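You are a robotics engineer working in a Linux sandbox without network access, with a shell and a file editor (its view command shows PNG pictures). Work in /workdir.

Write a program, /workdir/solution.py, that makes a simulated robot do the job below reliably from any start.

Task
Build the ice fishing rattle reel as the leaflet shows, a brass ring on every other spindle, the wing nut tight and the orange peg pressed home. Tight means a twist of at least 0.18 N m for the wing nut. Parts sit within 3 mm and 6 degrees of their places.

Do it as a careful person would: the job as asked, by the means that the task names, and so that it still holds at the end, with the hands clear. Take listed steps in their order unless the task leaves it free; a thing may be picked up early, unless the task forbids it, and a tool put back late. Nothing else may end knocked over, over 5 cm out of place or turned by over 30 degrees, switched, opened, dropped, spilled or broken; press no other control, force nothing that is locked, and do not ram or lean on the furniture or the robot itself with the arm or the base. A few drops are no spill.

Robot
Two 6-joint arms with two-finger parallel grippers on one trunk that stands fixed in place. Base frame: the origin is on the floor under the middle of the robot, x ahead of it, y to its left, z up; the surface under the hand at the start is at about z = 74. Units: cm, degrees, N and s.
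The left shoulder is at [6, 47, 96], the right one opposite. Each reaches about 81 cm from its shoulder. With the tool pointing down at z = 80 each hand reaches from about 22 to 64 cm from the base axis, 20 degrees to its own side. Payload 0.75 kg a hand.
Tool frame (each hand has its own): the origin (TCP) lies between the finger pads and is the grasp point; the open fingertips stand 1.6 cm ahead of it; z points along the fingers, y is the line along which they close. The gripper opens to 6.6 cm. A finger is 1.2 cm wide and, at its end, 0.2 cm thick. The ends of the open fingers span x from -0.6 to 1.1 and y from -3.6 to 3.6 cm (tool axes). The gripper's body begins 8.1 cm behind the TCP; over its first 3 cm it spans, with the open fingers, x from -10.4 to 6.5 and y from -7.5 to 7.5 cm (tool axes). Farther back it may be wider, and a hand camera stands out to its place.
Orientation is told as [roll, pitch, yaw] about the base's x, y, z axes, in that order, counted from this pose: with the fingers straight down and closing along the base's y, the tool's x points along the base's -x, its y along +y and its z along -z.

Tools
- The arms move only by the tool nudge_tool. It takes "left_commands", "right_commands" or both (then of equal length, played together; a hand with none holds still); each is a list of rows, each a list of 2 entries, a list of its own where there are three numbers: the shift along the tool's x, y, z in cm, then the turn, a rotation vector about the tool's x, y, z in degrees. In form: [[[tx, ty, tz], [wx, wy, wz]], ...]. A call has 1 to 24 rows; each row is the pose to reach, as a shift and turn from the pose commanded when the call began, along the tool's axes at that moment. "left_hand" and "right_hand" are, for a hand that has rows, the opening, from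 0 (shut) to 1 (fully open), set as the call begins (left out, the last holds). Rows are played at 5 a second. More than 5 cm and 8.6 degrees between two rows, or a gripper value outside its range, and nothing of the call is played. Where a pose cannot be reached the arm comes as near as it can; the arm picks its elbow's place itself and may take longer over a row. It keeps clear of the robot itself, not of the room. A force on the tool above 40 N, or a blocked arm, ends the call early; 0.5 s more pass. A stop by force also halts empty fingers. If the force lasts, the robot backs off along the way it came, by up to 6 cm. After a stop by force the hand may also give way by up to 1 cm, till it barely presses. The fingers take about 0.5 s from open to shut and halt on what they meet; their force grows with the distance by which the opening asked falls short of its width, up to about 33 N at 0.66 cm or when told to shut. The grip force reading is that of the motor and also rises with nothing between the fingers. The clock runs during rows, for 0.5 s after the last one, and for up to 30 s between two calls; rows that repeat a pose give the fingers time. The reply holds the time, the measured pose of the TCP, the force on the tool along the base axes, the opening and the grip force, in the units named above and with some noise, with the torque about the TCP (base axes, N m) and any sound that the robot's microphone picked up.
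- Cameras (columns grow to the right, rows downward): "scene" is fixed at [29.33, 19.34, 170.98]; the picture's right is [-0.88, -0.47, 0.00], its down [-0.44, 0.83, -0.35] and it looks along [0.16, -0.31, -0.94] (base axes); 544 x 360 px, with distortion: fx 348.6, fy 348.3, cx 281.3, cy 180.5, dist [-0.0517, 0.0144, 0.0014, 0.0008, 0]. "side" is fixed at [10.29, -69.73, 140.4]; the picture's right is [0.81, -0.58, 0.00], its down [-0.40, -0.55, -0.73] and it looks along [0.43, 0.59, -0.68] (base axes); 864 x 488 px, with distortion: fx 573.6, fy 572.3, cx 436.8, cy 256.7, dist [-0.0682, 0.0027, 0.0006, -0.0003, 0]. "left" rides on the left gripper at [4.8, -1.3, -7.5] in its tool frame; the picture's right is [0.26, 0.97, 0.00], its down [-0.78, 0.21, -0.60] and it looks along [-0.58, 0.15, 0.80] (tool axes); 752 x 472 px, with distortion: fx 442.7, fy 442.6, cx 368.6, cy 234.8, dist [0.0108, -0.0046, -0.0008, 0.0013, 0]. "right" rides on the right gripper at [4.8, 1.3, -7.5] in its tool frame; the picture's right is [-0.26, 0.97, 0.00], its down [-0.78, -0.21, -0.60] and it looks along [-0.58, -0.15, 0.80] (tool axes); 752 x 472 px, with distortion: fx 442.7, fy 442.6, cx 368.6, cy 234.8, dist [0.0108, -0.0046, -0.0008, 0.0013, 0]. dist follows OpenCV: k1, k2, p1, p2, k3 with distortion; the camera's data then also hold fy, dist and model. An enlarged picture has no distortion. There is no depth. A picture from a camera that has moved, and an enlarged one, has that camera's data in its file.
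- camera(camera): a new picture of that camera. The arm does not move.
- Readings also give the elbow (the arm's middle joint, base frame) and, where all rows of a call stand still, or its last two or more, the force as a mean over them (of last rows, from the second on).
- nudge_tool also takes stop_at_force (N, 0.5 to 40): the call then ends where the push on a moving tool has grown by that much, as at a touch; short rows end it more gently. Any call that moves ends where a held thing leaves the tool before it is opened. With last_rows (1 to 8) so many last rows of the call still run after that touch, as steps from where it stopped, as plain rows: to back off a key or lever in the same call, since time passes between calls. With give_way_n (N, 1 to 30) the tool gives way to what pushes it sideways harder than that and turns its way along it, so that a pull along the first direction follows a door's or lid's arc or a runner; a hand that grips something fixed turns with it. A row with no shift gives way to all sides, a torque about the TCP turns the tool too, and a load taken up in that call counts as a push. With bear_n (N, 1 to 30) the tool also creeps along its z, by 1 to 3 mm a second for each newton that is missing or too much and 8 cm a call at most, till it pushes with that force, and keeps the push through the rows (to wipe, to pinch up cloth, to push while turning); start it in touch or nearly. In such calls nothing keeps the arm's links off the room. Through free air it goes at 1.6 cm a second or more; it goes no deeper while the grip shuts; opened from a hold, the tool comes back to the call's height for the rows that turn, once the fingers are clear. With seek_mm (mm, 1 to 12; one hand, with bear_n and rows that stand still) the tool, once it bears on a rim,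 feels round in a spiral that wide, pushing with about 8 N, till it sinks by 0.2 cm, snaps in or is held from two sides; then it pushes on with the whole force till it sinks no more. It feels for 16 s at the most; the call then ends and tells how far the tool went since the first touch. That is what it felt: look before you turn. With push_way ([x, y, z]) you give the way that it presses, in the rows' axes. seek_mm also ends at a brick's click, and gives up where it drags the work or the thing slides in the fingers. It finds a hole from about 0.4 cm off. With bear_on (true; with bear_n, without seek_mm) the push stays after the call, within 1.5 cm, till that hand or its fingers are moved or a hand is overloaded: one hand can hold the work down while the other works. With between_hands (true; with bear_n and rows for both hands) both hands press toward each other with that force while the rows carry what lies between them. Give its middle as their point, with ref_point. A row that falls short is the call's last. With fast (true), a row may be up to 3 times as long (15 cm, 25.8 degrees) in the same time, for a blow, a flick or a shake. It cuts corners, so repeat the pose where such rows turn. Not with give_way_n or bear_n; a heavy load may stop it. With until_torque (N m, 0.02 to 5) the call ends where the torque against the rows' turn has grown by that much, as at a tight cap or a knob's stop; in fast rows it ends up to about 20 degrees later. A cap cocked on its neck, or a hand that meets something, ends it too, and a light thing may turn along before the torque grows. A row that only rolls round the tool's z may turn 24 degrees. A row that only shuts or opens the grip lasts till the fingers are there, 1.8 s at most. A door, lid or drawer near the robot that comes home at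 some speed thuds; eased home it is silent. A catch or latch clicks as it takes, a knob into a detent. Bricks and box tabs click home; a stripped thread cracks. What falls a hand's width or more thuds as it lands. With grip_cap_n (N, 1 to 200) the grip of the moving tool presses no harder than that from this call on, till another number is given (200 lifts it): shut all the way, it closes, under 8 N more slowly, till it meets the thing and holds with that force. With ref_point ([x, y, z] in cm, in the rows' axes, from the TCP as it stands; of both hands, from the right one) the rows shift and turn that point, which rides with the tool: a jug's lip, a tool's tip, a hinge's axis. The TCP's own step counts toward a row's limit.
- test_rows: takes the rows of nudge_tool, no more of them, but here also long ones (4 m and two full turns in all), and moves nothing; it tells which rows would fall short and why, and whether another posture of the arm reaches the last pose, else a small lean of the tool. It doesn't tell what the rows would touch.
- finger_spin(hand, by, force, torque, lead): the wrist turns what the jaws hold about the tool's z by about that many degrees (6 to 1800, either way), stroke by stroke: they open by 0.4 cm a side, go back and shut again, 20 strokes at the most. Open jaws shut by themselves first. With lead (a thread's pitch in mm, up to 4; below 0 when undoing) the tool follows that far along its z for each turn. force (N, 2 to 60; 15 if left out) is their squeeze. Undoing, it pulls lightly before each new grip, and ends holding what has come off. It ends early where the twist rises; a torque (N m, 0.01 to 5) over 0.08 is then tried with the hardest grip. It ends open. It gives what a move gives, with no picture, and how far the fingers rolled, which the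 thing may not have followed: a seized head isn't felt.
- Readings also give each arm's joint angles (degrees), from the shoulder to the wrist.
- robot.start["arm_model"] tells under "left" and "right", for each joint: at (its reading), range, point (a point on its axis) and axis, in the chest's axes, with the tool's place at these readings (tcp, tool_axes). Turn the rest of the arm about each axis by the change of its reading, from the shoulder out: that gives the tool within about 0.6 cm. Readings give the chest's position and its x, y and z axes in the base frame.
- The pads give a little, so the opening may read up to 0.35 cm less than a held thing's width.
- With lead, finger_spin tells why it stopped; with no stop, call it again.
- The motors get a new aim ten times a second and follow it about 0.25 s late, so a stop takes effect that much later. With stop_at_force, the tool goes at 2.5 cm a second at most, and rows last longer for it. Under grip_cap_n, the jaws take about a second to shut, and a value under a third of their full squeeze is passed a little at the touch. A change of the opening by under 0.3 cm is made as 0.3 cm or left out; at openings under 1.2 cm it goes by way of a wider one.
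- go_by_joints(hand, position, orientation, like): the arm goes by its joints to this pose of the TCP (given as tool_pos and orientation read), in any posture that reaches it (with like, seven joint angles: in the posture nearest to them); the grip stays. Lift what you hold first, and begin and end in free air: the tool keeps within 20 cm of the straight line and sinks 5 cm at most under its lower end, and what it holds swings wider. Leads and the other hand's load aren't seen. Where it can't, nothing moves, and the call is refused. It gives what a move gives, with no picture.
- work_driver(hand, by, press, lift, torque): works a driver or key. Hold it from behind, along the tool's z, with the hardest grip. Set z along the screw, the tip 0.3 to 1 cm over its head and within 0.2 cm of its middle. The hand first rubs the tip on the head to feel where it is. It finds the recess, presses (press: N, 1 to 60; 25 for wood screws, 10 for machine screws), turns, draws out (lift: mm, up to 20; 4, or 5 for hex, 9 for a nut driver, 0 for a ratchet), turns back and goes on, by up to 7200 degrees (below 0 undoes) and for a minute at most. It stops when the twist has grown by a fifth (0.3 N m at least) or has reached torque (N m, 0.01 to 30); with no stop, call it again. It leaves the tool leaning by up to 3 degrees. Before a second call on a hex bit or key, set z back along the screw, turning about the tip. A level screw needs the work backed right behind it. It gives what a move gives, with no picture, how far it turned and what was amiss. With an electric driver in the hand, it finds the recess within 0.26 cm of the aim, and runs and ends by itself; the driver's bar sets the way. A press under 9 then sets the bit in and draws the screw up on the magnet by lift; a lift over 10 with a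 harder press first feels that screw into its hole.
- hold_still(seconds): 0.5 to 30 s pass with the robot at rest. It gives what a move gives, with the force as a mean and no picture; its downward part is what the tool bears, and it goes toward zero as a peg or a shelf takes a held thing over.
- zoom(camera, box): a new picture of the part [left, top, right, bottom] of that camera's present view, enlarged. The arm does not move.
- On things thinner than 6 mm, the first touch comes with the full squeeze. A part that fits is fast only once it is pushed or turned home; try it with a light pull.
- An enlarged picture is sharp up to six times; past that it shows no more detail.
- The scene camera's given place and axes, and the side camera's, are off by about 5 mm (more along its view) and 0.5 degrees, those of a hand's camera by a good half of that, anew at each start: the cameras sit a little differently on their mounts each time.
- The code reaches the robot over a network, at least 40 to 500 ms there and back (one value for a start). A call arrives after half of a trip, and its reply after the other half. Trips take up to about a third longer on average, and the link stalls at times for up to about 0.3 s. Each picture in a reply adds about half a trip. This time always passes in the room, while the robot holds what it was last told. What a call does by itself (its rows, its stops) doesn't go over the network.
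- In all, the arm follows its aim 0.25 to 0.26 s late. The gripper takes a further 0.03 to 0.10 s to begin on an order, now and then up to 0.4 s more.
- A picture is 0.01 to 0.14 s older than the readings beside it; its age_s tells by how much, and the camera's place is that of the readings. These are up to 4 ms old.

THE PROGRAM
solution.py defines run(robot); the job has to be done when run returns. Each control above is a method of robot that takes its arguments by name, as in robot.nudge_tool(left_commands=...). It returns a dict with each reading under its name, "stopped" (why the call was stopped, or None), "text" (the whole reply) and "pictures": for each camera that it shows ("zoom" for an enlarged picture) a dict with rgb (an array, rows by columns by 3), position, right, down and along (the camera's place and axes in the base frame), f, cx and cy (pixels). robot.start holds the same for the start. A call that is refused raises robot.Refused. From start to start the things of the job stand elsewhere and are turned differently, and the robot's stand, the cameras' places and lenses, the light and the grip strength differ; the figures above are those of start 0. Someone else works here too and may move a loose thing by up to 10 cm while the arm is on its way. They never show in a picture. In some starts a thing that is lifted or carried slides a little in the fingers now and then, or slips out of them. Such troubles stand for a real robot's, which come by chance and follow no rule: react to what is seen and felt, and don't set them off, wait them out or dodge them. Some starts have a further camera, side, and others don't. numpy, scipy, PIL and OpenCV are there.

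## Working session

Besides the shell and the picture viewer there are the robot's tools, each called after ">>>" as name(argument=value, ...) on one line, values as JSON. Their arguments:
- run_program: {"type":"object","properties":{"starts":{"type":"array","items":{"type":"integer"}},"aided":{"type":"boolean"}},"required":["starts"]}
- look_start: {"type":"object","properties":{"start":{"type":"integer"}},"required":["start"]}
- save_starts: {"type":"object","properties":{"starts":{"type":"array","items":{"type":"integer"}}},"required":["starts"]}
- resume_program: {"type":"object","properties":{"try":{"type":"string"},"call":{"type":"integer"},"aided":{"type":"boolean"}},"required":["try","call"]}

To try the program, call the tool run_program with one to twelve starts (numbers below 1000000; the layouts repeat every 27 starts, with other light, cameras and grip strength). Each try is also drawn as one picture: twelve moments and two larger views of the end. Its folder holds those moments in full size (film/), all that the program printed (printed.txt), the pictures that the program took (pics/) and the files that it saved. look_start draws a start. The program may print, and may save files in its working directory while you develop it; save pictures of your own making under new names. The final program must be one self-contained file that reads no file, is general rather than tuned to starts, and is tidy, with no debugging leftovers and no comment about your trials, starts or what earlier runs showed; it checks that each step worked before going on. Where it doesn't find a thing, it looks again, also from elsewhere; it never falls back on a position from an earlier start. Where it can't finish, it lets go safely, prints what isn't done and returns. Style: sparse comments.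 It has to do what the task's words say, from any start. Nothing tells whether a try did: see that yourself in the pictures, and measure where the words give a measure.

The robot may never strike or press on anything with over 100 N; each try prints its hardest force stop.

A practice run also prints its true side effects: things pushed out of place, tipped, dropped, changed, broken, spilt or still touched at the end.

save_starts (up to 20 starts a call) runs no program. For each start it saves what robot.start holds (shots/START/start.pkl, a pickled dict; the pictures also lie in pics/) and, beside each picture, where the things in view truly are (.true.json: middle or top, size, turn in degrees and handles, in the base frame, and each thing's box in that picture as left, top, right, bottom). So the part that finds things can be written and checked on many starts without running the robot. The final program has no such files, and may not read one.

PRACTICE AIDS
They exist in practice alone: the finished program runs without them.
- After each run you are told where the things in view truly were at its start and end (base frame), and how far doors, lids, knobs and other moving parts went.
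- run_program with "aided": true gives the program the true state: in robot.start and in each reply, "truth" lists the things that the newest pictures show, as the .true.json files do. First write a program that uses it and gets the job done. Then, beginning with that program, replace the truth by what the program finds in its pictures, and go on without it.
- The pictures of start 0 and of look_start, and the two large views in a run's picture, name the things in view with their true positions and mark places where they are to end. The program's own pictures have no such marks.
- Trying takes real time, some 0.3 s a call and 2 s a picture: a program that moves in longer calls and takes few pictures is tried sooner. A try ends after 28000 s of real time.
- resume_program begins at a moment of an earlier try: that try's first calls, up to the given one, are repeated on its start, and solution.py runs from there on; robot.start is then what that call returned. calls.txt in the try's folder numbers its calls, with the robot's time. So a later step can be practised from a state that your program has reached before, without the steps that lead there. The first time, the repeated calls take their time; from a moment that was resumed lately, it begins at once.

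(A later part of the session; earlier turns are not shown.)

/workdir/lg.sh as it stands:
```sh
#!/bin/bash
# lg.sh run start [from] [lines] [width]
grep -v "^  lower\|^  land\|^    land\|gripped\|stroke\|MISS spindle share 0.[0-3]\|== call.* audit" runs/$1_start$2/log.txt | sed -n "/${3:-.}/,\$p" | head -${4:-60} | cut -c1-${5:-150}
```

>>> run_program(starts=[315,316,317,318,319,320,321,322,323,324,325,326])

```text
start 315: the program ran to its end; ended at 1108 s after 523 calls; force stops 0; side effects: none; picture: runs/050_start315/film.png
truly, at the start (base frame, cm): reel arm middle [47.1, 8.1, 80.5], turned 96.0 degrees; nylon spacer middle [36.8, 25.3, 74.6], turned -8.0 degrees; reel disc middle [35.6, 39.6, 75.2], turned -58.0 degrees; reel disc middle [55.4, 43.5, 75.2], turned 95.0 degrees; hub sleeve middle [51.4, 28.0, 75.6], turned -126.0 degrees; cage spindle middle [55.3, -12.8, 78.5], turned -89.0 degrees; cage spindle middle [59.7, -12.8, 78.5], turned -89.0 degrees; cage spindle middle [55.3, -16.8, 78.5], turned -89.0 degrees; cage spindle middle [59.7, -16.8, 78.5], turned -89.0 degrees; cage spindle middle [55.4, -20.8, 78.5], turned -89.0 degrees; cage spindle middle [59.8, -20.8, 78.5], turned -89.0 degrees; rattle ring middle [31.6, 19.0, 74.6], turned -178.0 degrees; rattle ring middle [36.3, 15.6, 74.6], turned 169.0 degrees; rattle ring middle [49.1, -31.7, 74.6], turned -19.0 degrees; drag washer middle [29.6, -5.9, 76.2], turned -67.0 degrees; steel collar middle [31.4, -10.0, 76.2], turned -67.0 degrees
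truly, at the end (base frame, cm): reel arm middle [31.4, 3.2, 80.5], turned -15.0 degrees; nylon spacer middle [25.7, 4.7, 76.6], turned 150.0 degrees; reel disc middle [25.7, 4.7, 78.4], turned -60.0 degrees; reel disc middle [25.8, 4.7, 84.0], turned 60.0 degrees; hub sleeve middle [25.7, 4.7, 81.2], turned -152.0 degrees; cage spindle middle [21.4, 4.7, 80.5], turned 1.0 degrees; cage spindle middle [23.6, 0.9, 80.5], turned -1.0 degrees; cage spindle middle [23.6, 8.5, 80.5], turned 1.0 degrees; cage spindle middle [28.0, 0.9, 80.5], turned -62.0 degrees; cage spindle middle [28.0, 8.5, 80.5], turned -63.0 degrees; cage spindle middle [30.2, 4.7, 80.5], turned -3.0 degrees; rattle ring middle [21.3, 4.7, 78.8], turned -147.0 degrees; rattle ring middle [28.0, 0.9, 78.8], turned 156.0 degrees; rattle ring middle [28.0, 8.6, 78.8], turned 70.0 degrees; drag washer middle [25.7, 4.7, 85.4], turned -107.0 degrees; steel collar middle [25.8, 4.7, 85.8], turned -96.0 degrees
the spindle did not go on; looking again
  tight [0.18, 0.1, 0.14, 0.16, 0.16, 0.19, 0.26, 0.19, 0.22, 0.22, 0.31, 0.32, 0.33, 0.37, 0.39]
The rattle reel is built.  t 1108 calls 523 pics 90

start 316: the program ran to its end; ended at 1149 s after 452 calls; force stops 0; side effects: none; picture: runs/050_start316/film.png
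truly, at the start (base frame, cm): reel arm middle [45.5, -1.2, 80.5], turned -176.0 degrees; nylon spacer middle [31.7, 15.0, 74.6], turned 122.0 degrees; reel disc middle [34.7, 27.8, 75.2], turned -89.0 degrees; reel disc middle [52.3, 16.7, 75.2], turned -145.0 degrees; hub sleeve middle [22.5, 4.7, 75.6], turned 76.0 degrees; cage spindle middle [45.0, -25.5, 78.5], turned -112.0 degrees; cage spindle middle [49.1, -27.1, 78.5], turned -112.0 degrees; cage spindle middle [43.6, -29.2, 78.5], turned -112.0 degrees; cage spindle middle [47.6, -30.8, 78.5], turned -112.0 degrees; cage spindle middle [42.1, -32.9, 78.5], turned -112.0 degrees; cage spindle middle [46.2, -34.5, 78.5], turned -112.0 degrees; rattle ring middle [23.2, -6.1, 74.6], turned 149.0 degrees; rattle ring middle [45.3, -17.3, 74.6], turned -91.0 degrees; rattle ring middle [61.4, -23.0, 74.6], turned 30.0 degrees; drag washer middle [26.7, -11.4, 76.2], turned -96.0 degrees; steel collar middle [26.2, -15.9, 76.2], turned -96.0 degrees
truly, at the end (base frame, cm): reel arm middle [36.1, 2.2, 80.5], turned -120.0 degrees; nylon spacer middle [39.0, 7.3, 76.6], turned 107.0 degrees; reel disc middle [39.0, 7.3, 84.0], turned -88.0 degrees; reel disc middle [39.0, 7.3, 78.4], turned -148.0 degrees; hub sleeve middle [39.0, 7.3, 81.2], turned -178.0 degrees; cage spindle middle [35.1, 9.3, 80.5], turned -45.0 degrees; cage spindle middle [35.3, 4.9, 80.5], turned -45.0 degrees; cage spindle middle [38.8, 11.7, 80.5], turned -55.0 degrees; cage spindle middle [39.2, 2.9, 80.5], turned -46.0 degrees; cage spindle middle [42.7, 9.6, 80.5], turned -41.0 degrees; cage spindle middle [42.9, 5.2, 80.5], turned 0.0 degrees; rattle ring middle [42.8, 9.7, 78.8], turned -176.0 degrees; rattle ring middle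 [35.2, 9.2, 78.8], turned -57.0 degrees; rattle ring middle [39.3, 3.0, 78.8], turned 92.0 degrees; drag washer middle [39.0, 7.3, 85.4], turned -129.0 degrees; steel collar middle [39.0, 7.3, 85.8], turned 59.0 degrees
the reel arm is not where it was; looking again
  tight [0.13, 0.09, 0.2, 0.2, 0.17, 0.22, 0.26, 0.28, 0.22, 0.3, 0.37, 0.36, 0.4, 0.43]
The rattle reel is built.  t 1149 calls 452 pics 81

start 317: the program ran to its end; ended at 1379 s after 546 calls; force stops 0; side effects: none; picture: runs/050_start317/film.png
truly, at the start (base frame, cm): reel arm middle [43.0, 9.1, 80.5], turned -90.0 degrees; nylon spacer middle [30.4, 5.2, 74.6], turned -35.0 degrees; reel disc middle [35.8, 32.1, 75.2], turned -139.0 degrees; reel disc middle [57.4, 33.6, 75.2], turned -11.0 degrees; hub sleeve middle [25.3, 7.6, 75.6], turned -44.0 degrees; cage spindle middle [46.2, -11.6, 78.5], turned -84.0 degrees; cage spindle middle [50.5, -11.2, 78.5], turned -84.0 degrees; cage spindle middle [46.5, -15.6, 78.5], turned -84.0 degrees; cage spindle middle [50.9, -15.2, 78.5], turned -84.0 degrees; cage spindle middle [46.9, -19.6, 78.5], turned -84.0 degrees; cage spindle middle [51.3, -19.1, 78.5], turned -84.0 degrees; rattle ring middle [25.5, 2.4, 74.6], turned -94.0 degrees; rattle ring middle [58.9, -22.1, 74.6], turned 155.0 degrees; rattle ring middle [48.5, -29.9, 74.6], turned 172.0 degrees; drag washer middle [35.8, -9.3, 76.2], turned -99.0 degrees; steel collar middle [35.1, -13.7, 76.2], turned -99.0 degrees
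truly, at the end (base frame, cm): reel arm middle [32.0, 12.8, 80.5], turned -7.0 degrees; nylon spacer middle [26.3, 13.4, 76.6], turned -29.0 degrees; reel disc middle [26.2, 13.4, 78.4], turned 64.0 degrees; reel disc middle [26.3, 13.4, 83.9], turned -56.0 degrees; hub sleeve middle [26.2, 13.4, 81.2], turned -132.0 degrees; cage spindle middle [24.3, 9.4, 80.5], turned -57.0 degrees; cage spindle middle [23.9, 17.1, 80.5], turned 11.0 degrees; cage spindle middle [28.7, 9.8, 80.5], turned -60.0 degrees; cage spindle middle [21.9, 13.1, 80.5], turned 0.0 degrees; cage spindle middle [30.6, 13.7, 80.5], turned -116.0 degrees; cage spindle middle [28.2, 17.4, 80.5], turned -103.0 degrees; rattle ring middle [28.8, 9.8, 78.8], turned -133.0 degrees; rattle ring middle [28.1, 17.3, 78.8], turned 173.0 degrees; rattle ring middle [22.0, 13.0, 78.8], turned 115.0 degrees; drag washer middle [26.3, 13.4, 85.3], turned -147.0 degrees; steel collar middle [26.2, 13.4, 85.8], turned -158.0 degrees
   t 141.3 heard: thud stopped in row 7 (right hand): the held thing left the tool; the commanded pose is now the measured one
the spacer slipped out of the fingers; looking again
the reel arm is not where it was put; looking again
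  tight [0.0, 0.01, 0.16, 0.21, 0.21, 0.11, 0.11, 0.12, 0.11, 0.1, 0.12, 0.14, 0.11, 0.1, 0.1, 0.14, 0.13, 0.13, 0.12, 0.18, 0.18, 0.14, 0.13, 0.11, 0
The rattle reel is built.  t 1379 calls 546 pics 92

start 318: the program ran to its end; ended at 1050 s after 386 calls; force stops 0; side effects: none; picture: runs/050_start318/film.png
truly, at the start (base frame, cm): reel arm middle [41.2, 2.9, 80.5], turned -174.0 degrees; nylon spacer middle [28.7, -13.1, 74.6], turned -30.0 degrees; reel disc middle [38.9, 17.8, 75.2], turned -89.0 degrees; reel disc middle [53.7, 23.1, 75.2], turned 99.0 degrees; hub sleeve middle [25.0, 3.2, 75.6], turned -147.0 degrees; cage spindle middle [42.1, -19.7, 78.5], turned -99.0 degrees; cage spindle middle [46.4, -20.4, 78.5], turned -99.0 degrees; cage spindle middle [41.5, -23.6, 78.5], turned -99.0 degrees; cage spindle middle [45.8, -24.3, 78.5], turned -99.0 degrees; cage spindle middle [40.8, -27.6, 78.5], turned -99.0 degrees; cage spindle middle [45.2, -28.3, 78.5], turned -99.0 degrees; rattle ring middle [28.2, -17.9, 74.6], turned -6.0 degrees; rattle ring middle [44.3, -12.8, 74.6], turned -154.0 degrees; rattle ring middle [25.6, -45.4, 74.6], turned -120.0 degrees; drag washer middle [23.1, -22.6, 76.2], turned -91.0 degrees; steel collar middle [23.0, -27.1, 76.2], turned -91.0 degrees
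truly, at the end (base frame, cm): reel arm middle [36.5, -9.4, 80.5], turned -97.0 degrees; nylon spacer middle [37.2, -3.6, 76.6], turned -143.0 degrees; reel disc middle [37.1, -3.6, 78.4], turned -142.0 degrees; reel disc middle [37.1, -3.6, 84.0], turned 39.0 degrees; hub sleeve middle [37.1, -3.6, 81.2], turned -49.0 degrees; cage spindle middle [33.0, -2.0, 80.5], turned -112.0 degrees; cage spindle middle [33.7, -6.4, 80.5], turned -67.0 degrees; cage spindle middle [36.5, 0.7, 80.5], turned -40.0 degrees; cage spindle middle [37.8, -8.0, 80.5], turned -80.0 degrees; cage spindle middle [40.6, -0.9, 80.5], turned -95.0 degrees; cage spindle middle [41.2, -5.3, 80.5], turned -19.0 degrees; rattle ring middle [41.2, -5.4, 78.8], turned -28.0 degrees; rattle ring middle [36.5, 0.6, 78.8], turned -162.0 degrees; rattle ring middle [33.7, -6.3, 78.8], turned 142.0 degrees; drag washer middle [18.9, -21.8, 74.2], turned -94.0 degrees; steel collar middle [23.0, -27.1, 76.2], turned -90.0 degrees
there is no way to put the washer on; looking again
there is no way to put the washer on; looking again
there is no way to put the washer on; looking again
there is no way to put the washer on; looking again
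there is no way to put the washer on; looking again
there is no way to put the washer on; looking again
there is no way to put the washer on; looking again
Stopped: too many attempts have failed. Not done: washer (1 to fit), collar (1 to fit), wing nut (1 to fit), peg (1 to fit), tightening the wing nut,   t 1050 calls 386 pics 68

start 319: the program ran to its end; ended at 991 s after 419 calls; force stops 0; side effects: none; picture: runs/050_start319/film.png
truly, at the start (base frame, cm): reel arm middle [55.8, -7.5, 80.5], turned 121.0 degrees; nylon spacer middle [49.0, 16.0, 74.6], turned 59.0 degrees; reel disc middle [37.3, 28.4, 75.2], turned 9.0 degrees; reel disc middle [65.1, 22.4, 75.2], turned -66.0 degrees; hub sleeve middle [33.9, 15.7, 75.6], turned 16.0 degrees; cage spindle middle [50.6, -25.0, 78.5], turned -119.0 degrees; cage spindle middle [54.4, -27.1, 78.5], turned -119.0 degrees; cage spindle middle [48.7, -28.5, 78.5], turned -119.0 degrees; cage spindle middle [52.5, -30.6, 78.5], turned -119.0 degrees; cage spindle middle [46.7, -32.0, 78.5], turned -119.0 degrees; cage spindle middle [50.6, -34.1, 78.5], turned -119.0 degrees; rattle ring middle [34.0, -13.2, 74.6], turned -45.0 degrees; rattle ring middle [36.2, -40.0, 74.6], turned 156.0 degrees; rattle ring middle [55.5, -41.6, 74.6], turned 75.0 degrees; drag washer middle [34.0, -24.6, 76.2], turned -66.0 degrees; steel collar middle [35.9, -28.7, 76.2], turned -66.0 degrees
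truly, at the end (base frame, cm): reel arm middle [37.2, -0.3, 80.5], turned 118.0 degrees; nylon spacer middle [40.0, -5.5, 76.6], turned -20.0 degrees; reel disc middle [40.0, -5.5, 78.4], turned -108.0 degrees; reel disc middle [40.0, -5.4, 84.0], turned -109.0 degrees; hub sleeve middle [40.0, -5.5, 81.2], turned -78.0 degrees; cage spindle middle [35.6, -6.3, 80.5], turned -95.0 degrees; cage spindle middle [38.5, -9.6, 80.5], turned -97.0 degrees; cage spindle middle [37.1, -2.1, 80.5], turned -143.0 degrees; cage spindle middle [42.8, -8.7, 80.5], turned -45.0 degrees; cage spindle middle [41.4, -1.2, 80.5], turned -64.0 degrees; cage spindle middle [44.3, -4.5, 80.5], turned -122.0 degrees; rattle ring middle [44.3, -4.5, 78.8], turned -18.0 degrees; rattle ring middle [37.1, -2.0, 78.8], turned -133.0 degrees; rattle ring middle [38.6, -9.5, 78.8], turned 147.0 degrees; drag washer middle [40.0, -5.4, 85.4], turned -104.0 degrees; steel collar middle [40.0, -5.4, 85.8], turned -93.0 degrees
  tight [0.05, 0.06, 0.16, 0.23, 0.22, 0.26, 0.23, 0.31, 0.37, 0.35, 0.37, 0.44]
The rattle reel is built.  t 991 calls 419 pics 80

start 320: the program ran to its end; ended at 944 s after 445 calls; force stops 0; side effects: none; picture: runs/050_start320/film.png
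truly, at the start (base frame, cm): reel arm middle [46.5, -1.4, 80.5], turned 178.0 degrees; nylon spacer middle [38.2, 8.2, 74.6], turned 40.0 degrees; reel disc middle [38.2, 22.7, 75.2], turned 43.0 degrees; reel disc middle [52.7, 40.0, 75.2], turned -174.0 degrees; hub sleeve middle [39.1, 40.9, 75.6], turned -152.0 degrees; cage spindle middle [45.7, -12.0, 78.5], turned -93.0 degrees; cage spindle middle [50.1, -12.2, 78.5], turned -93.0 degrees; cage spindle middle [45.5, -16.0, 78.5], turned -93.0 degrees; cage spindle middle [49.9, -16.2, 78.5], turned -93.0 degrees; cage spindle middle [45.3, -20.0, 78.5], turned -93.0 degrees; cage spindle middle [49.7, -20.2, 78.5], turned -93.0 degrees; rattle ring middle [37.3, -18.8, 74.6], turned 83.0 degrees; rattle ring middle [55.4, -14.2, 74.6], turned -18.0 degrees; rattle ring middle [46.4, -28.1, 74.6], turned 54.0 degrees; drag washer middle [30.7, -2.7, 76.2], turned -104.0 degrees; steel collar middle [29.7, -7.1, 76.2], turned -104.0 degrees
truly, at the end (base frame, cm): reel arm middle [39.0, 0.5, 80.5], turned -97.0 degrees; nylon spacer middle [39.7, 6.3, 76.6], turned 37.0 degrees; reel disc middle [39.6, 6.3, 78.4], turned 37.0 degrees; reel disc middle [39.6, 6.3, 84.0], turned 156.0 degrees; hub sleeve middle [39.7, 6.3, 81.2], turned 171.0 degrees; cage spindle middle [35.6, 8.1, 80.5], turned -100.0 degrees; cage spindle middle [36.1, 3.7, 80.5], turned -82.0 degrees; cage spindle middle [39.2, 10.7, 80.5], turned -56.0 degrees; cage spindle middle [40.1, 1.9, 80.5], turned -68.0 degrees; cage spindle middle [43.2, 8.9, 80.5], turned -38.0 degrees; cage spindle middle [43.6, 4.6, 80.5], turned -23.0 degrees; rattle ring middle [35.6, 8.0, 78.8], turned 119.0 degrees; rattle ring middle [40.1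, 2.0, 78.8], turned 33.0 degrees; rattle ring middle [43.2, 9.0, 78.8], turned 136.0 degrees; drag washer middle [39.7, 6.3, 85.4], turned -140.0 degrees; steel collar middle [39.7, 6.3, 85.8], turned -159.0 degrees
  tight [0.15, 0.11, 0.15, 0.2, 0.19, 0.22, 0.26, 0.26, 0.28, 0.22, 0.19, 0.18, 0.32, 0.33, 0.25, 0.25, 0.42, 0.42]
The rattle reel is built.  t 944 calls 445 pics 82

start 321: the program ran to its end; ended at 958 s after 459 calls; force stops 0; side effects: none; picture: runs/050_start321/film.png
truly, at the start (base frame, cm): reel arm middle [47.4, 7.2, 80.5], turned 180.0 degrees; nylon spacer middle [28.6, 28.6, 74.6], turned 98.0 degrees; reel disc middle [49.7, 44.8, 75.2], turned -80.0 degrees; reel disc middle [53.7, 28.1, 75.2], turned -173.0 degrees; hub sleeve middle [41.2, 17.1, 75.6], turned -129.0 degrees; cage spindle middle [53.5, -7.6, 78.5], turned -123.0 degrees; cage spindle middle [57.2, -10.0, 78.5], turned -123.0 degrees; cage spindle middle [51.3, -10.9, 78.5], turned -123.0 degrees; cage spindle middle [55.0, -13.3, 78.5], turned -123.0 degrees; cage spindle middle [49.1, -14.3, 78.5], turned -123.0 degrees; cage spindle middle [52.8, -16.7, 78.5], turned -123.0 degrees; rattle ring middle [43.4, -14.7, 74.6], turned 0.0 degrees; rattle ring middle [47.6, -23.4, 74.6], turned 12.0 degrees; rattle ring middle [24.8, 3.9, 74.6], turned -69.0 degrees; drag washer middle [37.7, -2.8, 76.2], turned -101.0 degrees; steel collar middle [36.8, -7.3, 76.2], turned -101.0 degrees
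truly, at the end (base frame, cm): reel arm middle [28.5, 11.5, 80.5], turned 84.0 degrees; nylon spacer middle [27.8, 5.8, 76.6], turned 91.0 degrees; reel disc middle [27.8, 5.7, 84.0], turned -170.0 degrees; reel disc middle [27.8, 5.8, 78.4], turned 130.0 degrees; hub sleeve middle [27.8, 5.7, 81.2], turned 166.0 degrees; cage spindle middle [23.5, 5.0, 80.5], turned -82.0 degrees; cage spindle middle [26.3, 1.6, 80.5], turned -84.0 degrees; cage spindle middle [25.0, 9.1, 80.5], turned -7.0 degrees; cage spindle middle [30.6, 2.4, 80.5], turned -79.0 degrees; cage spindle middle [29.3, 9.9, 80.5], turned -93.0 degrees; cage spindle middle [32.1, 6.5, 80.5], turned -48.0 degrees; rattle ring middle [29.3, 9.8, 78.8], turned -4.0 degrees; rattle ring middle [23.6, 4.9, 78.8], turned -23.0 degrees; rattle ring middle [30.6, 2.3, 78.8], turned -121.0 degrees; drag washer middle [27.8, 5.7, 85.4], turned -100.0 degrees; steel collar middle [27.8, 5.7, 85.8], turned -114.0 degrees
the reel arm is not where it was; looking again
the disc slipped out of the fingers; looking again
  tight [0.13, 0.1, 0.13, 0.21, 0.22, 0.2, 0.27, 0.27, 0.22, 0.18, 0.27, 0.3, 0.34, 0.37, 0.37]
The rattle reel is built.  t 958 calls 459 pics 84

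start 322: the program ran to its end; ended at 943 s after 446 calls; force stops 0; side effects: none; picture: runs/050_start322/film.png
truly, at the start (base frame, cm): reel arm middle [40.1, -1.3, 80.5], turned 89.0 degrees; nylon spacer middle [32.6, 12.9, 74.6], turned 7.0 degrees; reel disc middle [34.5, 26.2, 75.2], turned -108.0 degrees; reel disc middle [59.0, 29.6, 75.2], turned -174.0 degrees; hub sleeve middle [25.3, -5.3, 75.6], turned 24.0 degrees; cage spindle middle [42.0, -24.5, 78.5], turned -94.0 degrees; cage spindle middle [46.4, -24.8, 78.5], turned -94.0 degrees; cage spindle middle [41.7, -28.5, 78.5], turned -94.0 degrees; cage spindle middle [46.1, -28.8, 78.5], turned -94.0 degrees; cage spindle middle [41.4, -32.4, 78.5], turned -94.0 degrees; cage spindle middle [45.7, -32.8, 78.5], turned -94.0 degrees; rattle ring middle [51.4, -6.3, 74.6], turned 43.0 degrees; rattle ring middle [52.4, -24.1, 74.6], turned -144.0 degrees; rattle ring middle [38.5, -38.2, 74.6], turned 111.0 degrees; drag washer middle [35.2, -17.3, 76.2], turned -90.0 degrees; steel collar middle [35.2, -21.8, 76.2], turned -90.0 degrees
truly, at the end (base frame, cm): reel arm middle [38.7, -3.0, 80.5], turned 101.0 degrees; nylon spacer middle [39.7, -8.8, 76.6], turned -103.0 degrees; reel disc middle [39.7, -8.8, 78.4], turned -24.0 degrees; reel disc middle [39.7, -8.8, 84.0], turned 156.0 degrees; hub sleeve middle [39.7, -8.8, 81.2], turned 104.0 degrees; cage spindle middle [35.7, -7.1, 80.5], turned -101.0 degrees; cage spindle middle [36.2, -11.4, 80.5], turned -70.0 degrees; cage spindle middle [39.2, -4.5, 80.5], turned -35.0 degrees; cage spindle middle [40.2, -13.2, 80.5], turned -65.0 degrees; cage spindle middle [43.3, -6.3, 80.5], turned -80.0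 degrees; cage spindle middle [43.8, -10.6, 80.5], turned -80.0 degrees; rattle ring middle [36.3, -11.4, 78.8], turned 50.0 degrees; rattle ring middle [39.2, -4.6, 78.8], turned -105.0 degrees; rattle ring middle [43.7, -10.6, 78.8], turned 118.0 degrees; drag washer middle [39.7, -8.8, 85.4], turned -123.0 degrees; steel collar middle [39.7, -8.8, 85.8], turned -111.0 degrees
  tight [0.15, 0.07, 0.14, 0.16, 0.24, 0.24, 0.2, 0.17, 0.21, 0.28, 0.27, 0.32, 0.37, 0.37]
The rattle reel is built.  t 943 calls 446 pics 80

start 323: the program ran to its end; ended at 991 s after 454 calls; force stops 0; side effects: none; picture: runs/050_start323/film.png
truly, at the start (base frame, cm): reel arm middle [54.4, 11.0, 80.5], turned -90.0 degrees; nylon spacer middle [54.9, -4.7, 74.6], turned 106.0 degrees; reel disc middle [46.7, 35.0, 75.2], turned 178.0 degrees; reel disc middle [63.6, 35.8, 75.2], turned 102.0 degrees; hub sleeve middle [39.3, -5.7, 75.6], turned 109.0 degrees; cage spindle middle [55.9, -11.8, 78.5], turned -77.0 degrees; cage spindle middle [60.2, -10.7, 78.5], turned -77.0 degrees; cage spindle middle [56.8, -15.6, 78.5], turned -77.0 degrees; cage spindle middle [61.1, -14.6, 78.5], turned -77.0 degrees; cage spindle middle [57.8, -19.5, 78.5], turned -77.0 degrees; cage spindle middle [62.1, -18.5, 78.5], turned -77.0 degrees; rattle ring middle [47.1, -26.5, 74.6], turned 33.0 degrees; rattle ring middle [41.8, 8.6, 74.6], turned -127.0 degrees; rattle ring middle [43.3, 1.0, 74.6], turned 94.0 degrees; drag washer middle [48.6, -5.4, 76.2], turned -98.0 degrees; steel collar middle [47.9, -9.8, 76.2], turned -98.0 degrees
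truly, at the end (base frame, cm): reel arm middle [38.4, -8.4, 80.5], turned -77.0 degrees; nylon spacer middle [37.2, -2.7, 76.6], turned 176.0 degrees; reel disc middle [37.2, -2.7, 78.4], turned 85.0 degrees; reel disc middle [37.2, -2.7, 84.0], turned 25.0 degrees; hub sleeve middle [37.2, -2.7, 81.2], turned 115.0 degrees; cage spindle middle [40.8, -5.1, 80.5], turned -19.0 degrees; cage spindle middle [33.2, -4.5, 80.5], turned -19.0 degrees; cage spindle middle [37.6, 1.8, 80.5], turned -143.0 degrees; cage spindle middle [36.8, -7.0, 80.5], turned -95.0 degrees; cage spindle middle [41.2, -0.8, 80.5], turned -77.0 degrees; cage spindle middle [33.6, -0.1, 80.5], turned -81.0 degrees; rattle ring middle [41.2, -0.7, 78.8], turned 43.0 degrees; rattle ring middle [36.9, -7.0, 78.8], turned -148.0 degrees; rattle ring middle [33.7, -0.1, 78.8], turned -136.0 degrees; drag washer middle [37.2, -2.7, 85.4], turned -139.0 degrees; steel collar middle [37.2, -2.7, 85.8], turned -169.0 degrees
  tight [0.12, 0.12, 0.21, 0.28, 0.3, 0.31, 0.37, 0.36, 0.38, 0.44]
The rattle reel is built.  t 991 calls 454 pics 80

start 324: the program ran to its end; ended at 930 s after 456 calls; force stops 0; side effects: none; picture: runs/050_start324/film.png
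truly, at the start (base frame, cm): reel arm middle [47.4, -9.6, 80.5], turned -82.0 degrees; nylon spacer middle [42.9, 7.4, 74.6], turned 10.0 degrees; reel disc middle [46.1, 21.3, 75.2], turned -91.0 degrees; reel disc middle [61.9, 16.7, 75.2], turned 3.0 degrees; hub sleeve middle [33.1, 9.2, 75.6], turned -179.0 degrees; cage spindle middle [55.8, -26.4, 78.5], turned -95.0 degrees; cage spindle middle [60.2, -26.8, 78.5], turned -95.0 degrees; cage spindle middle [55.4, -30.4, 78.5], turned -95.0 degrees; cage spindle middle [59.8, -30.8, 78.5], turned -95.0 degrees; cage spindle middle [55.1, -34.4, 78.5], turned -95.0 degrees; cage spindle middle [59.5, -34.8, 78.5], turned -95.0 degrees; rattle ring middle [59.5, -18.3, 74.6], turned 106.0 degrees; rattle ring middle [65.8, -13.3, 74.6], turned -169.0 degrees; rattle ring middle [64.9, -23.7, 74.6], turned 8.0 degrees; drag washer middle [36.2, -14.8, 76.2], turned -91.0 degrees; steel collar middle [36.2, -19.3, 76.2], turned -91.0 degrees
truly, at the end (base frame, cm): reel arm middle [35.0, 2.0, 80.5], turned -47.0 degrees; nylon spacer middle [31.0, 6.3, 76.6], turned -11.0 degrees; reel disc middle [31.0, 6.3, 78.4], turned -122.0 degrees; reel disc middle [31.0, 6.3, 84.0], turned -2.0 degrees; hub sleeve middle [31.0, 6.3, 81.2], turned 153.0 degrees; cage spindle middle [35.4, 6.1, 80.5], turned 9.0 degrees; cage spindle middle [28.7, 2.6, 80.5], turned -45.0 degrees; cage spindle middle [28.9, 10.2, 80.5], turned -36.0 degrees; cage spindle middle [33.0, 2.4, 80.5], turned -62.0 degrees; cage spindle middle [33.3, 10.0, 80.5], turned -91.0 degrees; cage spindle middle [26.6, 6.5, 80.5], turned -59.0 degrees; rattle ring middle [29.0, 10.1, 78.8], turned 177.0 degrees; rattle ring middle [35.3,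 6.2, 78.8], turned -109.0 degrees; rattle ring middle [28.7, 2.7, 78.8], turned 81.0 degrees; drag washer middle [31.0, 6.3, 85.3], turned -139.0 degrees; steel collar middle [31.0, 6.3, 85.8], turned -109.0 degrees
the sleeve is not where it was; looking again
  tight [0.12, 0.08, 0.14, 0.17, 0.23, 0.2, 0.26, 0.21, 0.24, 0.14, 0.25, 0.25, 0.29, 0.33, 0.33, 0.38, 0.38]
The rattle reel is built.  t 930 calls 456 pics 84

start 325: the program ran to its end; ended at 947 s after 422 calls; force stops 0; side effects: none; picture: runs/050_start325/film.png
truly, at the start (base frame, cm): reel arm middle [37.4, 7.7, 80.5], turned -89.0 degrees; nylon spacer middle [51.0, 4.9, 74.6], turned -113.0 degrees; reel disc middle [31.4, 37.6, 75.2], turned -91.0 degrees; reel disc middle [58.1, 31.9, 75.2], turned -109.0 degrees; hub sleeve middle [25.1, 25.3, 75.6], turned -19.0 degrees; cage spindle middle [33.7, -10.5, 78.5], turned -83.0 degrees; cage spindle middle [38.1, -10.0, 78.5], turned -83.0 degrees; cage spindle middle [34.2, -14.5, 78.5], turned -83.0 degrees; cage spindle middle [38.6, -13.9, 78.5], turned -83.0 degrees; cage spindle middle [34.7, -18.5, 78.5], turned -83.0 degrees; cage spindle middle [39.1, -17.9, 78.5], turned -83.0 degrees; rattle ring middle [50.8, -31.6, 74.6], turned -158.0 degrees; rattle ring middle [24.4, 13.5, 74.6], turned -116.0 degrees; rattle ring middle [54.8, -4.5, 74.6], turned 34.0 degrees; drag washer middle [26.3, -10.7, 76.2], turned -91.0 degrees; steel collar middle [26.3, -15.2, 76.2], turned -91.0 degrees
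truly, at the end (base frame, cm): reel arm middle [32.9, 2.1, 80.5], turned -4.0 degrees; nylon spacer middle [27.1, 2.5, 76.6], turned -177.0 degrees; reel disc middle [27.1, 2.5, 78.4], turned -96.0 degrees; reel disc middle [27.1, 2.5, 84.0], turned -156.0 degrees; hub sleeve middle [27.1, 2.5, 81.2], turned 68.0 degrees; cage spindle middle [30.7, -0.1, 80.5], turned -36.0 degrees; cage spindle middle [26.6, -1.9, 80.5], turned -68.0 degrees; cage spindle middle [31.1, 4.3, 80.5], turned -110.0 degrees; cage spindle middle [23.1, 0.6, 80.5], turned -126.0 degrees; cage spindle middle [27.6, 6.8, 80.5], turned -34.0 degrees; cage spindle middle [23.5, 5.1, 80.5], turned 27.0 degrees; rattle ring middle [23.2, 0.7, 78.8], turned -161.0 degrees; rattle ring middle [27.5, 6.7, 78.8], turned -77.0 degrees; rattle ring middle [30.7, 0.0, 78.8], turned 103.0 degrees; drag washer middle [27.1, 2.5, 85.4], turned -77.0 degrees; steel collar middle [27.1, 2.5, 85.8], turned -102.0 degrees
  tight [0.07, 0.04, 0.2, 0.18, 0.24, 0.19, 0.19, 0.25, 0.27, 0.32, 0.32, 0.36, 0.32, 0.43, 0.43]
The rattle reel is built.  t 947 calls 422 pics 77

start 326: the program ran to its end; ended at 1001 s after 452 calls; force stops 0; side effects: none; picture: runs/050_start326/film.png
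truly, at the start (base frame, cm): reel arm middle [51.6, 0.0, 80.5], turned 133.0 degrees; nylon spacer middle [27.4, -4.0, 74.6], turned 52.0 degrees; reel disc middle [38.5, 28.0, 75.2], turned -166.0 degrees; reel disc middle [58.1, 23.8, 75.2], turned 53.0 degrees; hub sleeve middle [26.2, 5.7, 75.6], turned -154.0 degrees; cage spindle middle [45.5, -21.8, 78.5], turned -77.0 degrees; cage spindle middle [49.7, -20.8, 78.5], turned -77.0 degrees; cage spindle middle [46.4, -25.7, 78.5], turned -77.0 degrees; cage spindle middle [50.7, -24.7, 78.5], turned -77.0 degrees; cage spindle middle [47.3, -29.6, 78.5], turned -77.0 degrees; cage spindle middle [51.6, -28.6, 78.5], turned -77.0 degrees; rattle ring middle [26.5, -21.9, 74.6], turned -177.0 degrees; rattle ring middle [63.9, -15.3, 74.6], turned 134.0 degrees; rattle ring middle [32.6, 2.8, 74.6], turned 68.0 degrees; drag washer middle [35.0, -19.7, 76.2], turned -83.0 degrees; steel collar middle [35.6, -24.1, 76.2], turned -83.0 degrees
truly, at the end (base frame, cm): reel arm middle [40.4, -2.3, 80.5], turned 93.0 degrees; nylon spacer middle [40.7, -8.1, 76.6], turned 115.0 degrees; reel disc middle [40.7, -8.2, 84.0], turned 62.0 degrees; reel disc middle [40.7, -8.2, 78.4], turned 2.0 degrees; hub sleeve middle [40.7, -8.2, 81.2], turned 121.0 degrees; cage spindle middle [38.4, -4.5, 80.5], turned -117.0 degrees; cage spindle middle [38.7, -12.1, 80.5], turned -56.0 degrees; cage spindle middle [45.1, -8.0, 80.5], turned -100.0 degrees; cage spindle middle [36.3, -8.3, 80.5], turned -56.0 degrees; cage spindle middle [42.8, -4.3, 80.5], turned -39.0 degrees; cage spindle middle [43.0, -11.9, 80.5], turned -40.0 degrees; rattle ring middle [38.5, -4.5, 78.8], turned -99.0 degrees; rattle ring middle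 [38.7, -12.1, 78.8], turned -178.0 degrees; rattle ring middle [44.9, -8.0, 78.8], turned -3.0 degrees; drag washer middle [40.7, -8.2, 85.4], turned -176.0 degrees; steel collar middle [40.7, -8.2, 85.8], turned -125.0 degrees
the reel arm is not where it was put; looking again
the wing nut slipped out of the fingers; looking again
  tight [0.11, 0.19, 0.2, 0.29, 0.33, 0.38, 0.39]
The rattle reel is built.  t 1001 calls 452 pics 84
```

```bash
cd /workdir; ./lg.sh 050 318 "mount washer" 34 190; echo ----; ./lg.sh 050 317 "settle_reel" 32 170; grep tight runs/050_start317/log.txt | cut -c1-400
```

```text
== call 257 t 577 pic 54 mount washer
MOUNT washer (23,-23) r tilt 41 w 2.8+1.4 hc 6.4 drop 0 cost 9.4
the fingers did not close on the washer; looking again
== call 263 t 623 pic 55 survey
STOCK lost: [] located []
  [56] MISS washer share 0.11 odd 3.8
  [56] MISS washer share 0.10 odd 1.4
  [57] MISS washer share 0.09 odd 8.6
  [57] MISS washer share 0.07 odd 0.9
STOCK lost: ['washer'] located []
  [61] FOUND lean 1 washer 0.63 [ 18.53 -21.81  74.47] 1
== call 286 t 670 pic 61 mount washer
there is no way to put the washer on; looking again
== call 286 t 670 pic 61 survey
STOCK lost: [] located []
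== call 299 t 718 pic 62 settle_reel
SITE [36.92 -3.7 ] -97 from [36.92 -3.7 ] -97 cost 1.0 tried 1
== call 299 t 718 pic 62 mount washer
there is no way to put the washer on; looking again
== call 299 t 718 pic 62 survey
STOCK lost: [] located []
== call 313 t 771 pic 63 settle_reel
SITE [36.9  -3.71] -97 from [36.9  -3.71] -97 cost 1.0 tried 1
== call 313 t 771 pic 63 mount washer
there is no way to put the washer on; looking again
== call 313 t 771 pic 63 survey
STOCK lost: [] located []
== call 327 t 824 pic 64 settle_reel
SITE [36.9  -3.71] -97 from [36.9  -3.71] -97 cost 1.0 tried 1
== call 327 t 824 pic 64 mount washer
there is no way to put the washer on; looking again
== call 327 t 824 pic 64 survey
STOCK lost: [] located []
== call 341 t 876 pic 65 settle_reel
----
== call 22 t 59 pic 6 settle_reel
SITE [36.27  5.  ] 14 from [42.98 15.08] -91 cost 7.4 tried 9
SHIFT peg (36,7) l tilt -74 w 1.6+1.4 hc 0.2 drop 0 cost 0.8 to [46.27 42.  ] lying
SHIFT spacer (30,5) r tilt 10 w 2.2+1.4 hc 0.0 drop 0 cost 0.4 to [ 38.27 -30.  ] standing
   t 141.3 heard: thud stopped in row 7 (right hand): the held thing left the tool; the commanded pose is now the measured one
the spacer slipped out of the fingers; looking again
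== call 42 t 141 pic 9 survey
STOCK lost: [] located [('spacer', array([30.13,  4.35, 74.  ]))]
== call 57 t 161 pic 10 settle_reel
SITE [38.27 11.  ] -90 from [43.11 15.05] -90 cost 6.2 tried 9
SHIFT sleeve (25,8) r tilt 20 w 2.6+1.4 hc 0.0 drop 0 cost 1.0 to [ 38.27 -30.  ] standing
  reel lifted: lean 2.1 True
  reel in hand: lift 4.0 lean 0.8 [38.22 11.45 77.55] -91
  reel in hand: lift 4.0 lean 0.8 [38.22 11.45 77.55] -91
  [16] MISS reel arm share 0.21 odd 13.5
  [16] MISS reel arm share 0.22 odd 3.8
  [17] MISS reel arm share 0.16 odd 13.4
  [17] MISS reel arm share 0.24 odd 2.7
the reel arm is not where it was put; looking again
== call 88 t 244 pic 17 survey
  [-] MISS reel arm share 0.16 odd 2.0
STOCK lost: [] located []
== call 99 t 254 pic 17 settle_reel
SITE [27.27 14.  ] -13 from [45.62 13.1 ] -88 cost 5.3 tried 5
  reel lifted: lean 2.1 True
  reel in hand: lift 4.0 lean 0.6 [27.35 14.21 77.82] -13
  reel in hand: lift 4.0 lean 0.6 [27.35 14.21 77.82] -13
== call 116 t 307 pic 21 mount spacer
MOUNT spacer (30,4) r tilt 35 w 2.2+1.4 hc 0.2 drop 1 cost 1.7
  doubt spacer 0.086 [np.True_]
  enter spacer 0 0.71
    feel [-0.4  -0.77 -0.09]
  tight [0.0, 0.01, 0.16, 0.21, 0.21, 0.11, 0.11, 0.12, 0.11, 0.1, 0.12, 0.14, 0.11, 0.1, 0.1, 0.14, 0.13, 0.13, 0.12, 0.18, 0.18, 0.14, 0.13, 0.11, 0.11, 0.17, 0.29, 0.28, 0.33, 0.5]
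```

```bash
cd /workdir; for s in 315 316 321 324 326; do echo "#### $s"; grep -v "^  lower\|^  land\|^    land\|gripped\|stroke\|== call.* audit" runs/050_start$s/log.txt | grep -B9 -A5 "looking again" | cut -c1-140 | head -36; done; grep -h "reel lifted" runs/050*/log.txt
```

```text
#### 315
    feel [0.56 0.37 0.57]
  doubt spindle 0.671 [np.False_, True]
  doubt far 0.119
  enter spindle 3 2.31
    feel [-0.04 -0.19  2.2 ]
    feel [-0.04 -0.26  2.22]
    feel [-0.6  -0.63  2.36]
    feel [-0.26 -0.38  2.14]
    feel [ 0.08 -0.23  2.22]
the spindle did not go on; looking again
== call 204 t 422 pic 39 survey
SHIFT spindle (21,4) r tilt 30 w 1.2+1.4 hc 0.0 drop 0 cost 0.5 to [ 42.09 -24.  ] standing
STOCK lost: [] located []
  audit []
== call 228 t 463 pic 42 mount spindle
#### 316
STOCK lost: [] located []
== call 13 t 10 pic 2 calibrate
  [5] seen reel arm share 0.84 odd 16.0 [ 1.52 -2.47  1.46] [-6.46 -3.42  2.72]
== call 22 t 64 pic 6 settle_reel
SITE [39.45  6.  ] -130 from [51.47 -1.67] -175 cost 4.4 tried 38
  [7] MISS reel arm share 0.38 odd 19.1
  [7] MISS reel arm share 0.00 odd 0.0
  [8] MISS reel arm share 0.37 odd 14.1
  [8] MISS reel arm share 0.29 (0.30 1/50) odd 15.1
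the reel arm is not where it was; looking again
== call 27 t 103 pic 8 survey
  [-] MISS reel arm share 0.18 odd 9.8
STOCK lost: [] located []
== call 38 t 113 pic 8 settle_reel
SITE [39.45  6.  ] -129 from [56.45 -5.87] -174 cost 4.6 tried 48
#### 321
== call 4 t 9 pic 2 survey
STOCK lost: [] located []
== call 11 t 9 pic 2 calibrate
  [5] MISS reel arm share 0.37 odd 13.1
  [5] MISS reel arm share 0.31 odd 7.8
the reel arm is not where it was; looking again
== call 18 t 48 pic 5 survey
  [-] MISS reel arm share 0.23 odd 2.2
STOCK lost: [] located []
== call 27 t 59 pic 5 calibrate
== call 36 t 84 pic 9 settle_reel
--
== call 65 t 150 pic 15 mount spacer
MOUNT spacer (29,29) l tilt 35 w 2.2+1.4 hc 0.2 drop 1 cost 1.9
  doubt spacer 0.191 [True]
  doubt far 0.199
  enter spacer 0 0.04
  seated spacer [ 0.03 -0.02  0.01] 0.9
== call 85 t 201 pic 19 mount disc
MOUNT disc (54,28) l tilt 20 w 3.0+1.4 hc 0.0 drop 1.2 cost 0.6
   t 218.4 stopped in row 4 (left hand): the held thing left the tool; the commanded pose is now the measured one
the disc slipped out of the fingers; looking again
== call 92 t 218 pic 20 survey
STOCK lost: [] located [('disc', array([53.9 , 28.16, 74.  ]))]
== call 106 t 236 pic 21 mount disc
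MOUNT disc (54,28) l tilt 20 w 3.0+1.4 hc 0.0 drop 1.2 cost 0.7
  doubt disc 0.106 [np.False_]
#### 324
STOCK lost: [] located []
== call 13 t 8 pic 2 calibrate
== call 23 t 56 pic 6 settle_reel
SITE [31.18  6.  ] -37 from [46.42 -3.93] -82 cost 4.5 tried 1
SHIFT sleeve (33,9) l tilt 10 w 2.6+1.4 hc 0.0 drop 0 cost 0.3 to [47.18 38.  ] standing
  [7] MISS sleeve share 0.00 odd 0.0
  [7] MISS sleeve share 0.00 odd 0.0
  [8] MISS sleeve share 0.03 odd 4.0
  [8] MISS sleeve share 0.00 odd 0.0
the sleeve is not where it was; looking again
== call 29 t 72 pic 8 survey
  [-] MISS sleeve share 0.00 odd 0.0
STOCK lost: [] located []
  [9] MISS sleeve share 0.15 odd 13.4
  [9] MISS sleeve share 0.00 odd 0.0
#### 326
== call 22 t 58 pic 6 settle_reel
SITE [41.36 -8.  ] 102 from [55.59 -4.52] 132 cost 4.1 tried 2
  reel lifted: lean 2.9 True
  reel in hand: lift 4.0 lean 0.8 [41.53 -8.37 77.26] 102
  reel in hand: lift 4.0 lean 0.8 [41.53 -8.37 77.26] 102
  [10] MISS reel arm share 0.32 odd 2.2
  [10] MISS reel arm share 0.31 odd 4.3
  [11] MISS reel arm share 0.28 odd 16.7
  [11] MISS reel arm share 0.23 odd 16.7
the reel arm is not where it was put; looking again
== call 39 t 99 pic 11 survey
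  [-] MISS reel arm share 0.32 odd 3.0
STOCK lost: [] located []
== call 50 t 109 pic 11 settle_reel
SITE [41.36 -8.  ] 97 from [46.87 -9.05] 97 cost 3.8 tried 4
--
  seated collar [-0.03 -0.02 -0.04] 0.4
== call 294 t 629 pic 63 mount wing nut
MOUNT wing nut (29,15) l tilt 28 w 3.9+1.4 hc 0.1 drop 0 cost 1.1
  [65] seen reel arm share 0.62 odd 0.8 [ 0.01 -0.01 -0.02] [0.03 0.03 0.01]
  doubt wing nut 0.07 [np.True_, np.True_]
  nut start [ 0.06 -0.13 -0.02]
  doubt wing nut 0.097 [True, np.True_]
  nut start [0.18 0.01 0.07]
   t 677.1 stopped in row 10 (left hand): the held thing left the tool; the commanded pose is now the measured one
the wing nut slipped out of the fingers; looking again
== call 316 t 677 pic 68 survey
  [-] seen wing nut share 0.47 odd 1.9 [ 0.35 -0.4  -0.  ] [-0.    0.    1.98]
STOCK lost: [] located [('wing nut', array([ 21.13, -17.69,  74.  ]))]
  [69] MISS wing nut share 0.24 odd 8.7
  [69] MISS wing nut share 0.14 odd 1.3
  reel lifted: lean 3.6 True
  reel lifted: lean 2.2 True
  reel lifted: lean 2.1 True
  reel lifted: lean 2.1 True
  reel lifted: lean 1.6 True
  reel lifted: lean 2.8 True
  reel lifted: lean 1.8 True
  reel lifted: lean 2.6 True
  reel lifted: lean 2.1 True
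  reel lifted: lean 3.1 True
  reel lifted: lean 2.6 True
  reel lifted: lean 1.9 True
  reel lifted: lean 2.9 True
  reel lifted: lean 2.1 True
```

```bash
cd /workdir; ./lg.sh 050 326 "slipped" 22 150; echo; ./lg.sh 050 315 "SITE" 200 120 | grep -v "feel" | head -90
```

```text
the wing nut slipped out of the fingers; looking again
== call 316 t 677 pic 68 survey
  [-] seen wing nut share 0.47 odd 1.9 [ 0.35 -0.4  -0.  ] [-0.    0.    1.98]
STOCK lost: [] located [('wing nut', array([ 21.13, -17.69,  74.  ]))]
  [69] MISS wing nut share 0.24 odd 8.7
  [69] MISS wing nut share 0.14 odd 1.3
  [70] MISS wing nut share 0.24 odd 11.2
  [70] MISS wing nut share 0.16 odd 2.0
STOCK lost: ['wing nut'] located []
  [71] seen reel arm share 0.58 odd 1.1 [-0.   -0.04  0.04] [-0.05 -0.02 -3.05]
  [71] MISS collar share 0.56 odd 0.4
  [71] seen collar share 0.51 odd 0.3 [-0.01 -0.02 -0.01] [ 0.05 -0.01  0.01]
== call 337 t 717 pic 71 screw_down
  nut at [ 0.06  0.02 12.91] base [41.27 -7.73]
  nut at [ 0.    0.01 12.68] base [41.24 -7.82]
  nut at [ 0.01  0.   12.5 ] base [41.23 -7.95]
  nut at [ 0.    0.01 12.33] base [41.07 -8.25]
  nut at [ 0.    0.   12.14] base [41.02 -8.44]
  tight [0.11, 0.19, 0.2, 0.29, 0.33, 0.38, 0.39]
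  nut at [ 0.01  0.02 12.21] base [40.94 -8.48]
  tail 92.7 0.38
  tail 92.5 0.31

SITE [27.09  7.  ] -24 from [47.72  2.61] 96 cost 5.2 tried 1
  reel lifted: lean 3.6 True
  [9] MISS reel arm share 0.70 odd 9.7
  [9] seen reel arm share 0.72 odd 15.9 [-0.22 -0.67  0.7 ] [-8.74  1.67 -3.14]
  reel in hand: lift 5.2 lean 8.5 [26.63  6.72 79.54] -17
  reel in hand: lift 5.2 lean 1.3 [26.99  7.44 78.93] -23
== call 43 t 106 pic 11 mount spacer
MOUNT spacer (37,26) l tilt 35 w 2.2+1.4 hc 0.2 drop 1 cost 1.9
  [13] MISS reel arm share 0.60 odd 0.7
  doubt spacer 0.085 [np.True_]
  enter spacer 0 0.11
  seated spacer [-0.01 -0.01  0.08] 0.6
== call 62 t 152 pic 14 mount disc
MOUNT disc (36,40) l tilt 0 w 3.0+1.4 hc 0.1 drop 1.2 cost 1.0
  doubt disc 0.1 [np.False_]
  doubt far 0.11
  enter disc 0 -0.01
  seated disc [-0.01 -0.   -0.02] 0.2
== call 80 t 192 pic 18 mount sleeve
MOUNT sleeve (51,28) l tilt 10 w 2.6+1.4 hc 0.0 drop 0.1 cost 0.1
  doubt sleeve 0.041 [np.True_, np.True_]
  enter sleeve 0 -0.0
  seated sleeve [ 0.    0.01 -0.03] 0.2
== call 95 t 220 pic 21 mount spindle
MOUNT spindle (55,-21) r tilt 20 w 1.4+1.4 hc 0.0 drop 0 cost 0.9
  doubt spindle 0.052 [np.True_, np.True_]
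  enter spindle 0 -0.04
  seated spindle [-0.    0.02  0.  ] 0.2
== call 113 t 256 pic 24 mount spindle
MOUNT spindle (55,-17) r tilt 20 w 1.4+1.4 hc 0.0 drop 0 cost 0.8
  [26] MISS reel arm share 0.61 odd 0.6
  [26] seen reel arm share 0.58 odd 1.5 [-0.02 -0.07  0.01] [0.07 0.05 0.06]
  doubt spindle 0.044 [np.True_, np.True_]
  enter spindle 0 0.12
  seated spindle [-0.01  0.02 -0.01] 0.2
== call 126 t 284 pic 27 mount spindle
MOUNT spindle (60,-21) r tilt 20 w 1.4+1.4 hc 0.0 drop 0 cost 0.1
  doubt spindle 0.054 [np.True_, np.False_]
  enter spindle 0 0.06
  seated spindle [ 0.01 -0.02 -0.04] 0.1
== call 139 t 311 pic 30 mount spindle
MOUNT spindle (55,-13) r tilt 28 w 1.4+1.4 hc 0.1 drop 0 cost 2.9
  doubt spindle 0.051 [np.False_, np.True_]
  doubt far 0.058
  enter spindle 0 0.62
  doubt spindle 0.663 [np.False_, True]
  doubt far 0.066
  enter spindle 1 1.68
  doubt spindle 0.651 [np.False_, True]
  doubt far 0.065
  enter spindle 2 0.5
  doubt spindle 0.671 [np.False_, True]
  doubt far 0.119
  enter spindle 3 2.31
the spindle did not go on; looking again
== call 204 t 422 pic 39 survey
SHIFT spindle (21,4) r tilt 30 w 1.2+1.4 hc 0.0 drop 0 cost 0.5 to [ 42.09 -24.  ] standing
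STOCK lost: [] located []
  audit []
== call 228 t 463 pic 42 mount spindle
MOUNT spindle (42,-24) r tilt 10 w 1.4+1.4 hc 0.0 drop 0 cost 2.7
  [44] seen reel arm share 0.59 odd 1.6 [ 0.04 -0.03 -0.02] [ 0.02  0.11 -0.04]
  doubt spindle 0.051 [np.True_, np.True_]
  enter spindle 0 -0.01
  seated spindle [-0.01  0.01  0.02] 0.3
== call 246 t 503 pic 45 mount spindle
MOUNT spindle (60,-17) r tilt 20 w 1.4+1.4 hc 0.0 drop 0 cost 0.0
  doubt spindle 0.049 [np.True_, np.True_]
  enter spindle 0 -0.13
  seated spindle [-0.   -0.01 -0.03] 0.1
== call 259 t 528 pic 48 mount spindle
MOUNT spindle (60,-13) r tilt 28 w 1.4+1.4 hc 0.1 drop 0 cost 0.5
  doubt spindle 0.045 [np.True_, np.False_]
  enter spindle 0 -0.04
  seated spindle [-0.02  0.03 -0.02] 0.3
== call 273 t 555 pic 51 mount ring
MOUNT ring (36,16) l tilt -10 w 2.3+1.4 hc 0.4 drop 1 cost 1.0
  doubt ring 0.044 [np.True_, np.True_]
  enter ring 0 0.14
  seated ring [ 0.01 -0.01  0.09] 0.6
== call 290 t 594 pic 54 mount ring
MOUNT ring (32,19) l tilt -10 w 2.3+1.4 hc 0.4 drop 3 cost 2.3
  [56] MISS spindle share 0.69 odd 1.1
  doubt ring 0.038 [np.True_, np.True_]
  enter ring 0 0.13
  seated ring [-0.05  0.05 -0.05] 1.4
== call 304 t 623 pic 57 mount ring
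MOUNT ring (49,-32) r tilt 20 w 2.3+1.4 hc 0.0 drop 3 cost 1.6
  doubt ring 0.077 [np.False_, np.True_]
  enter ring 0 -0.04
```

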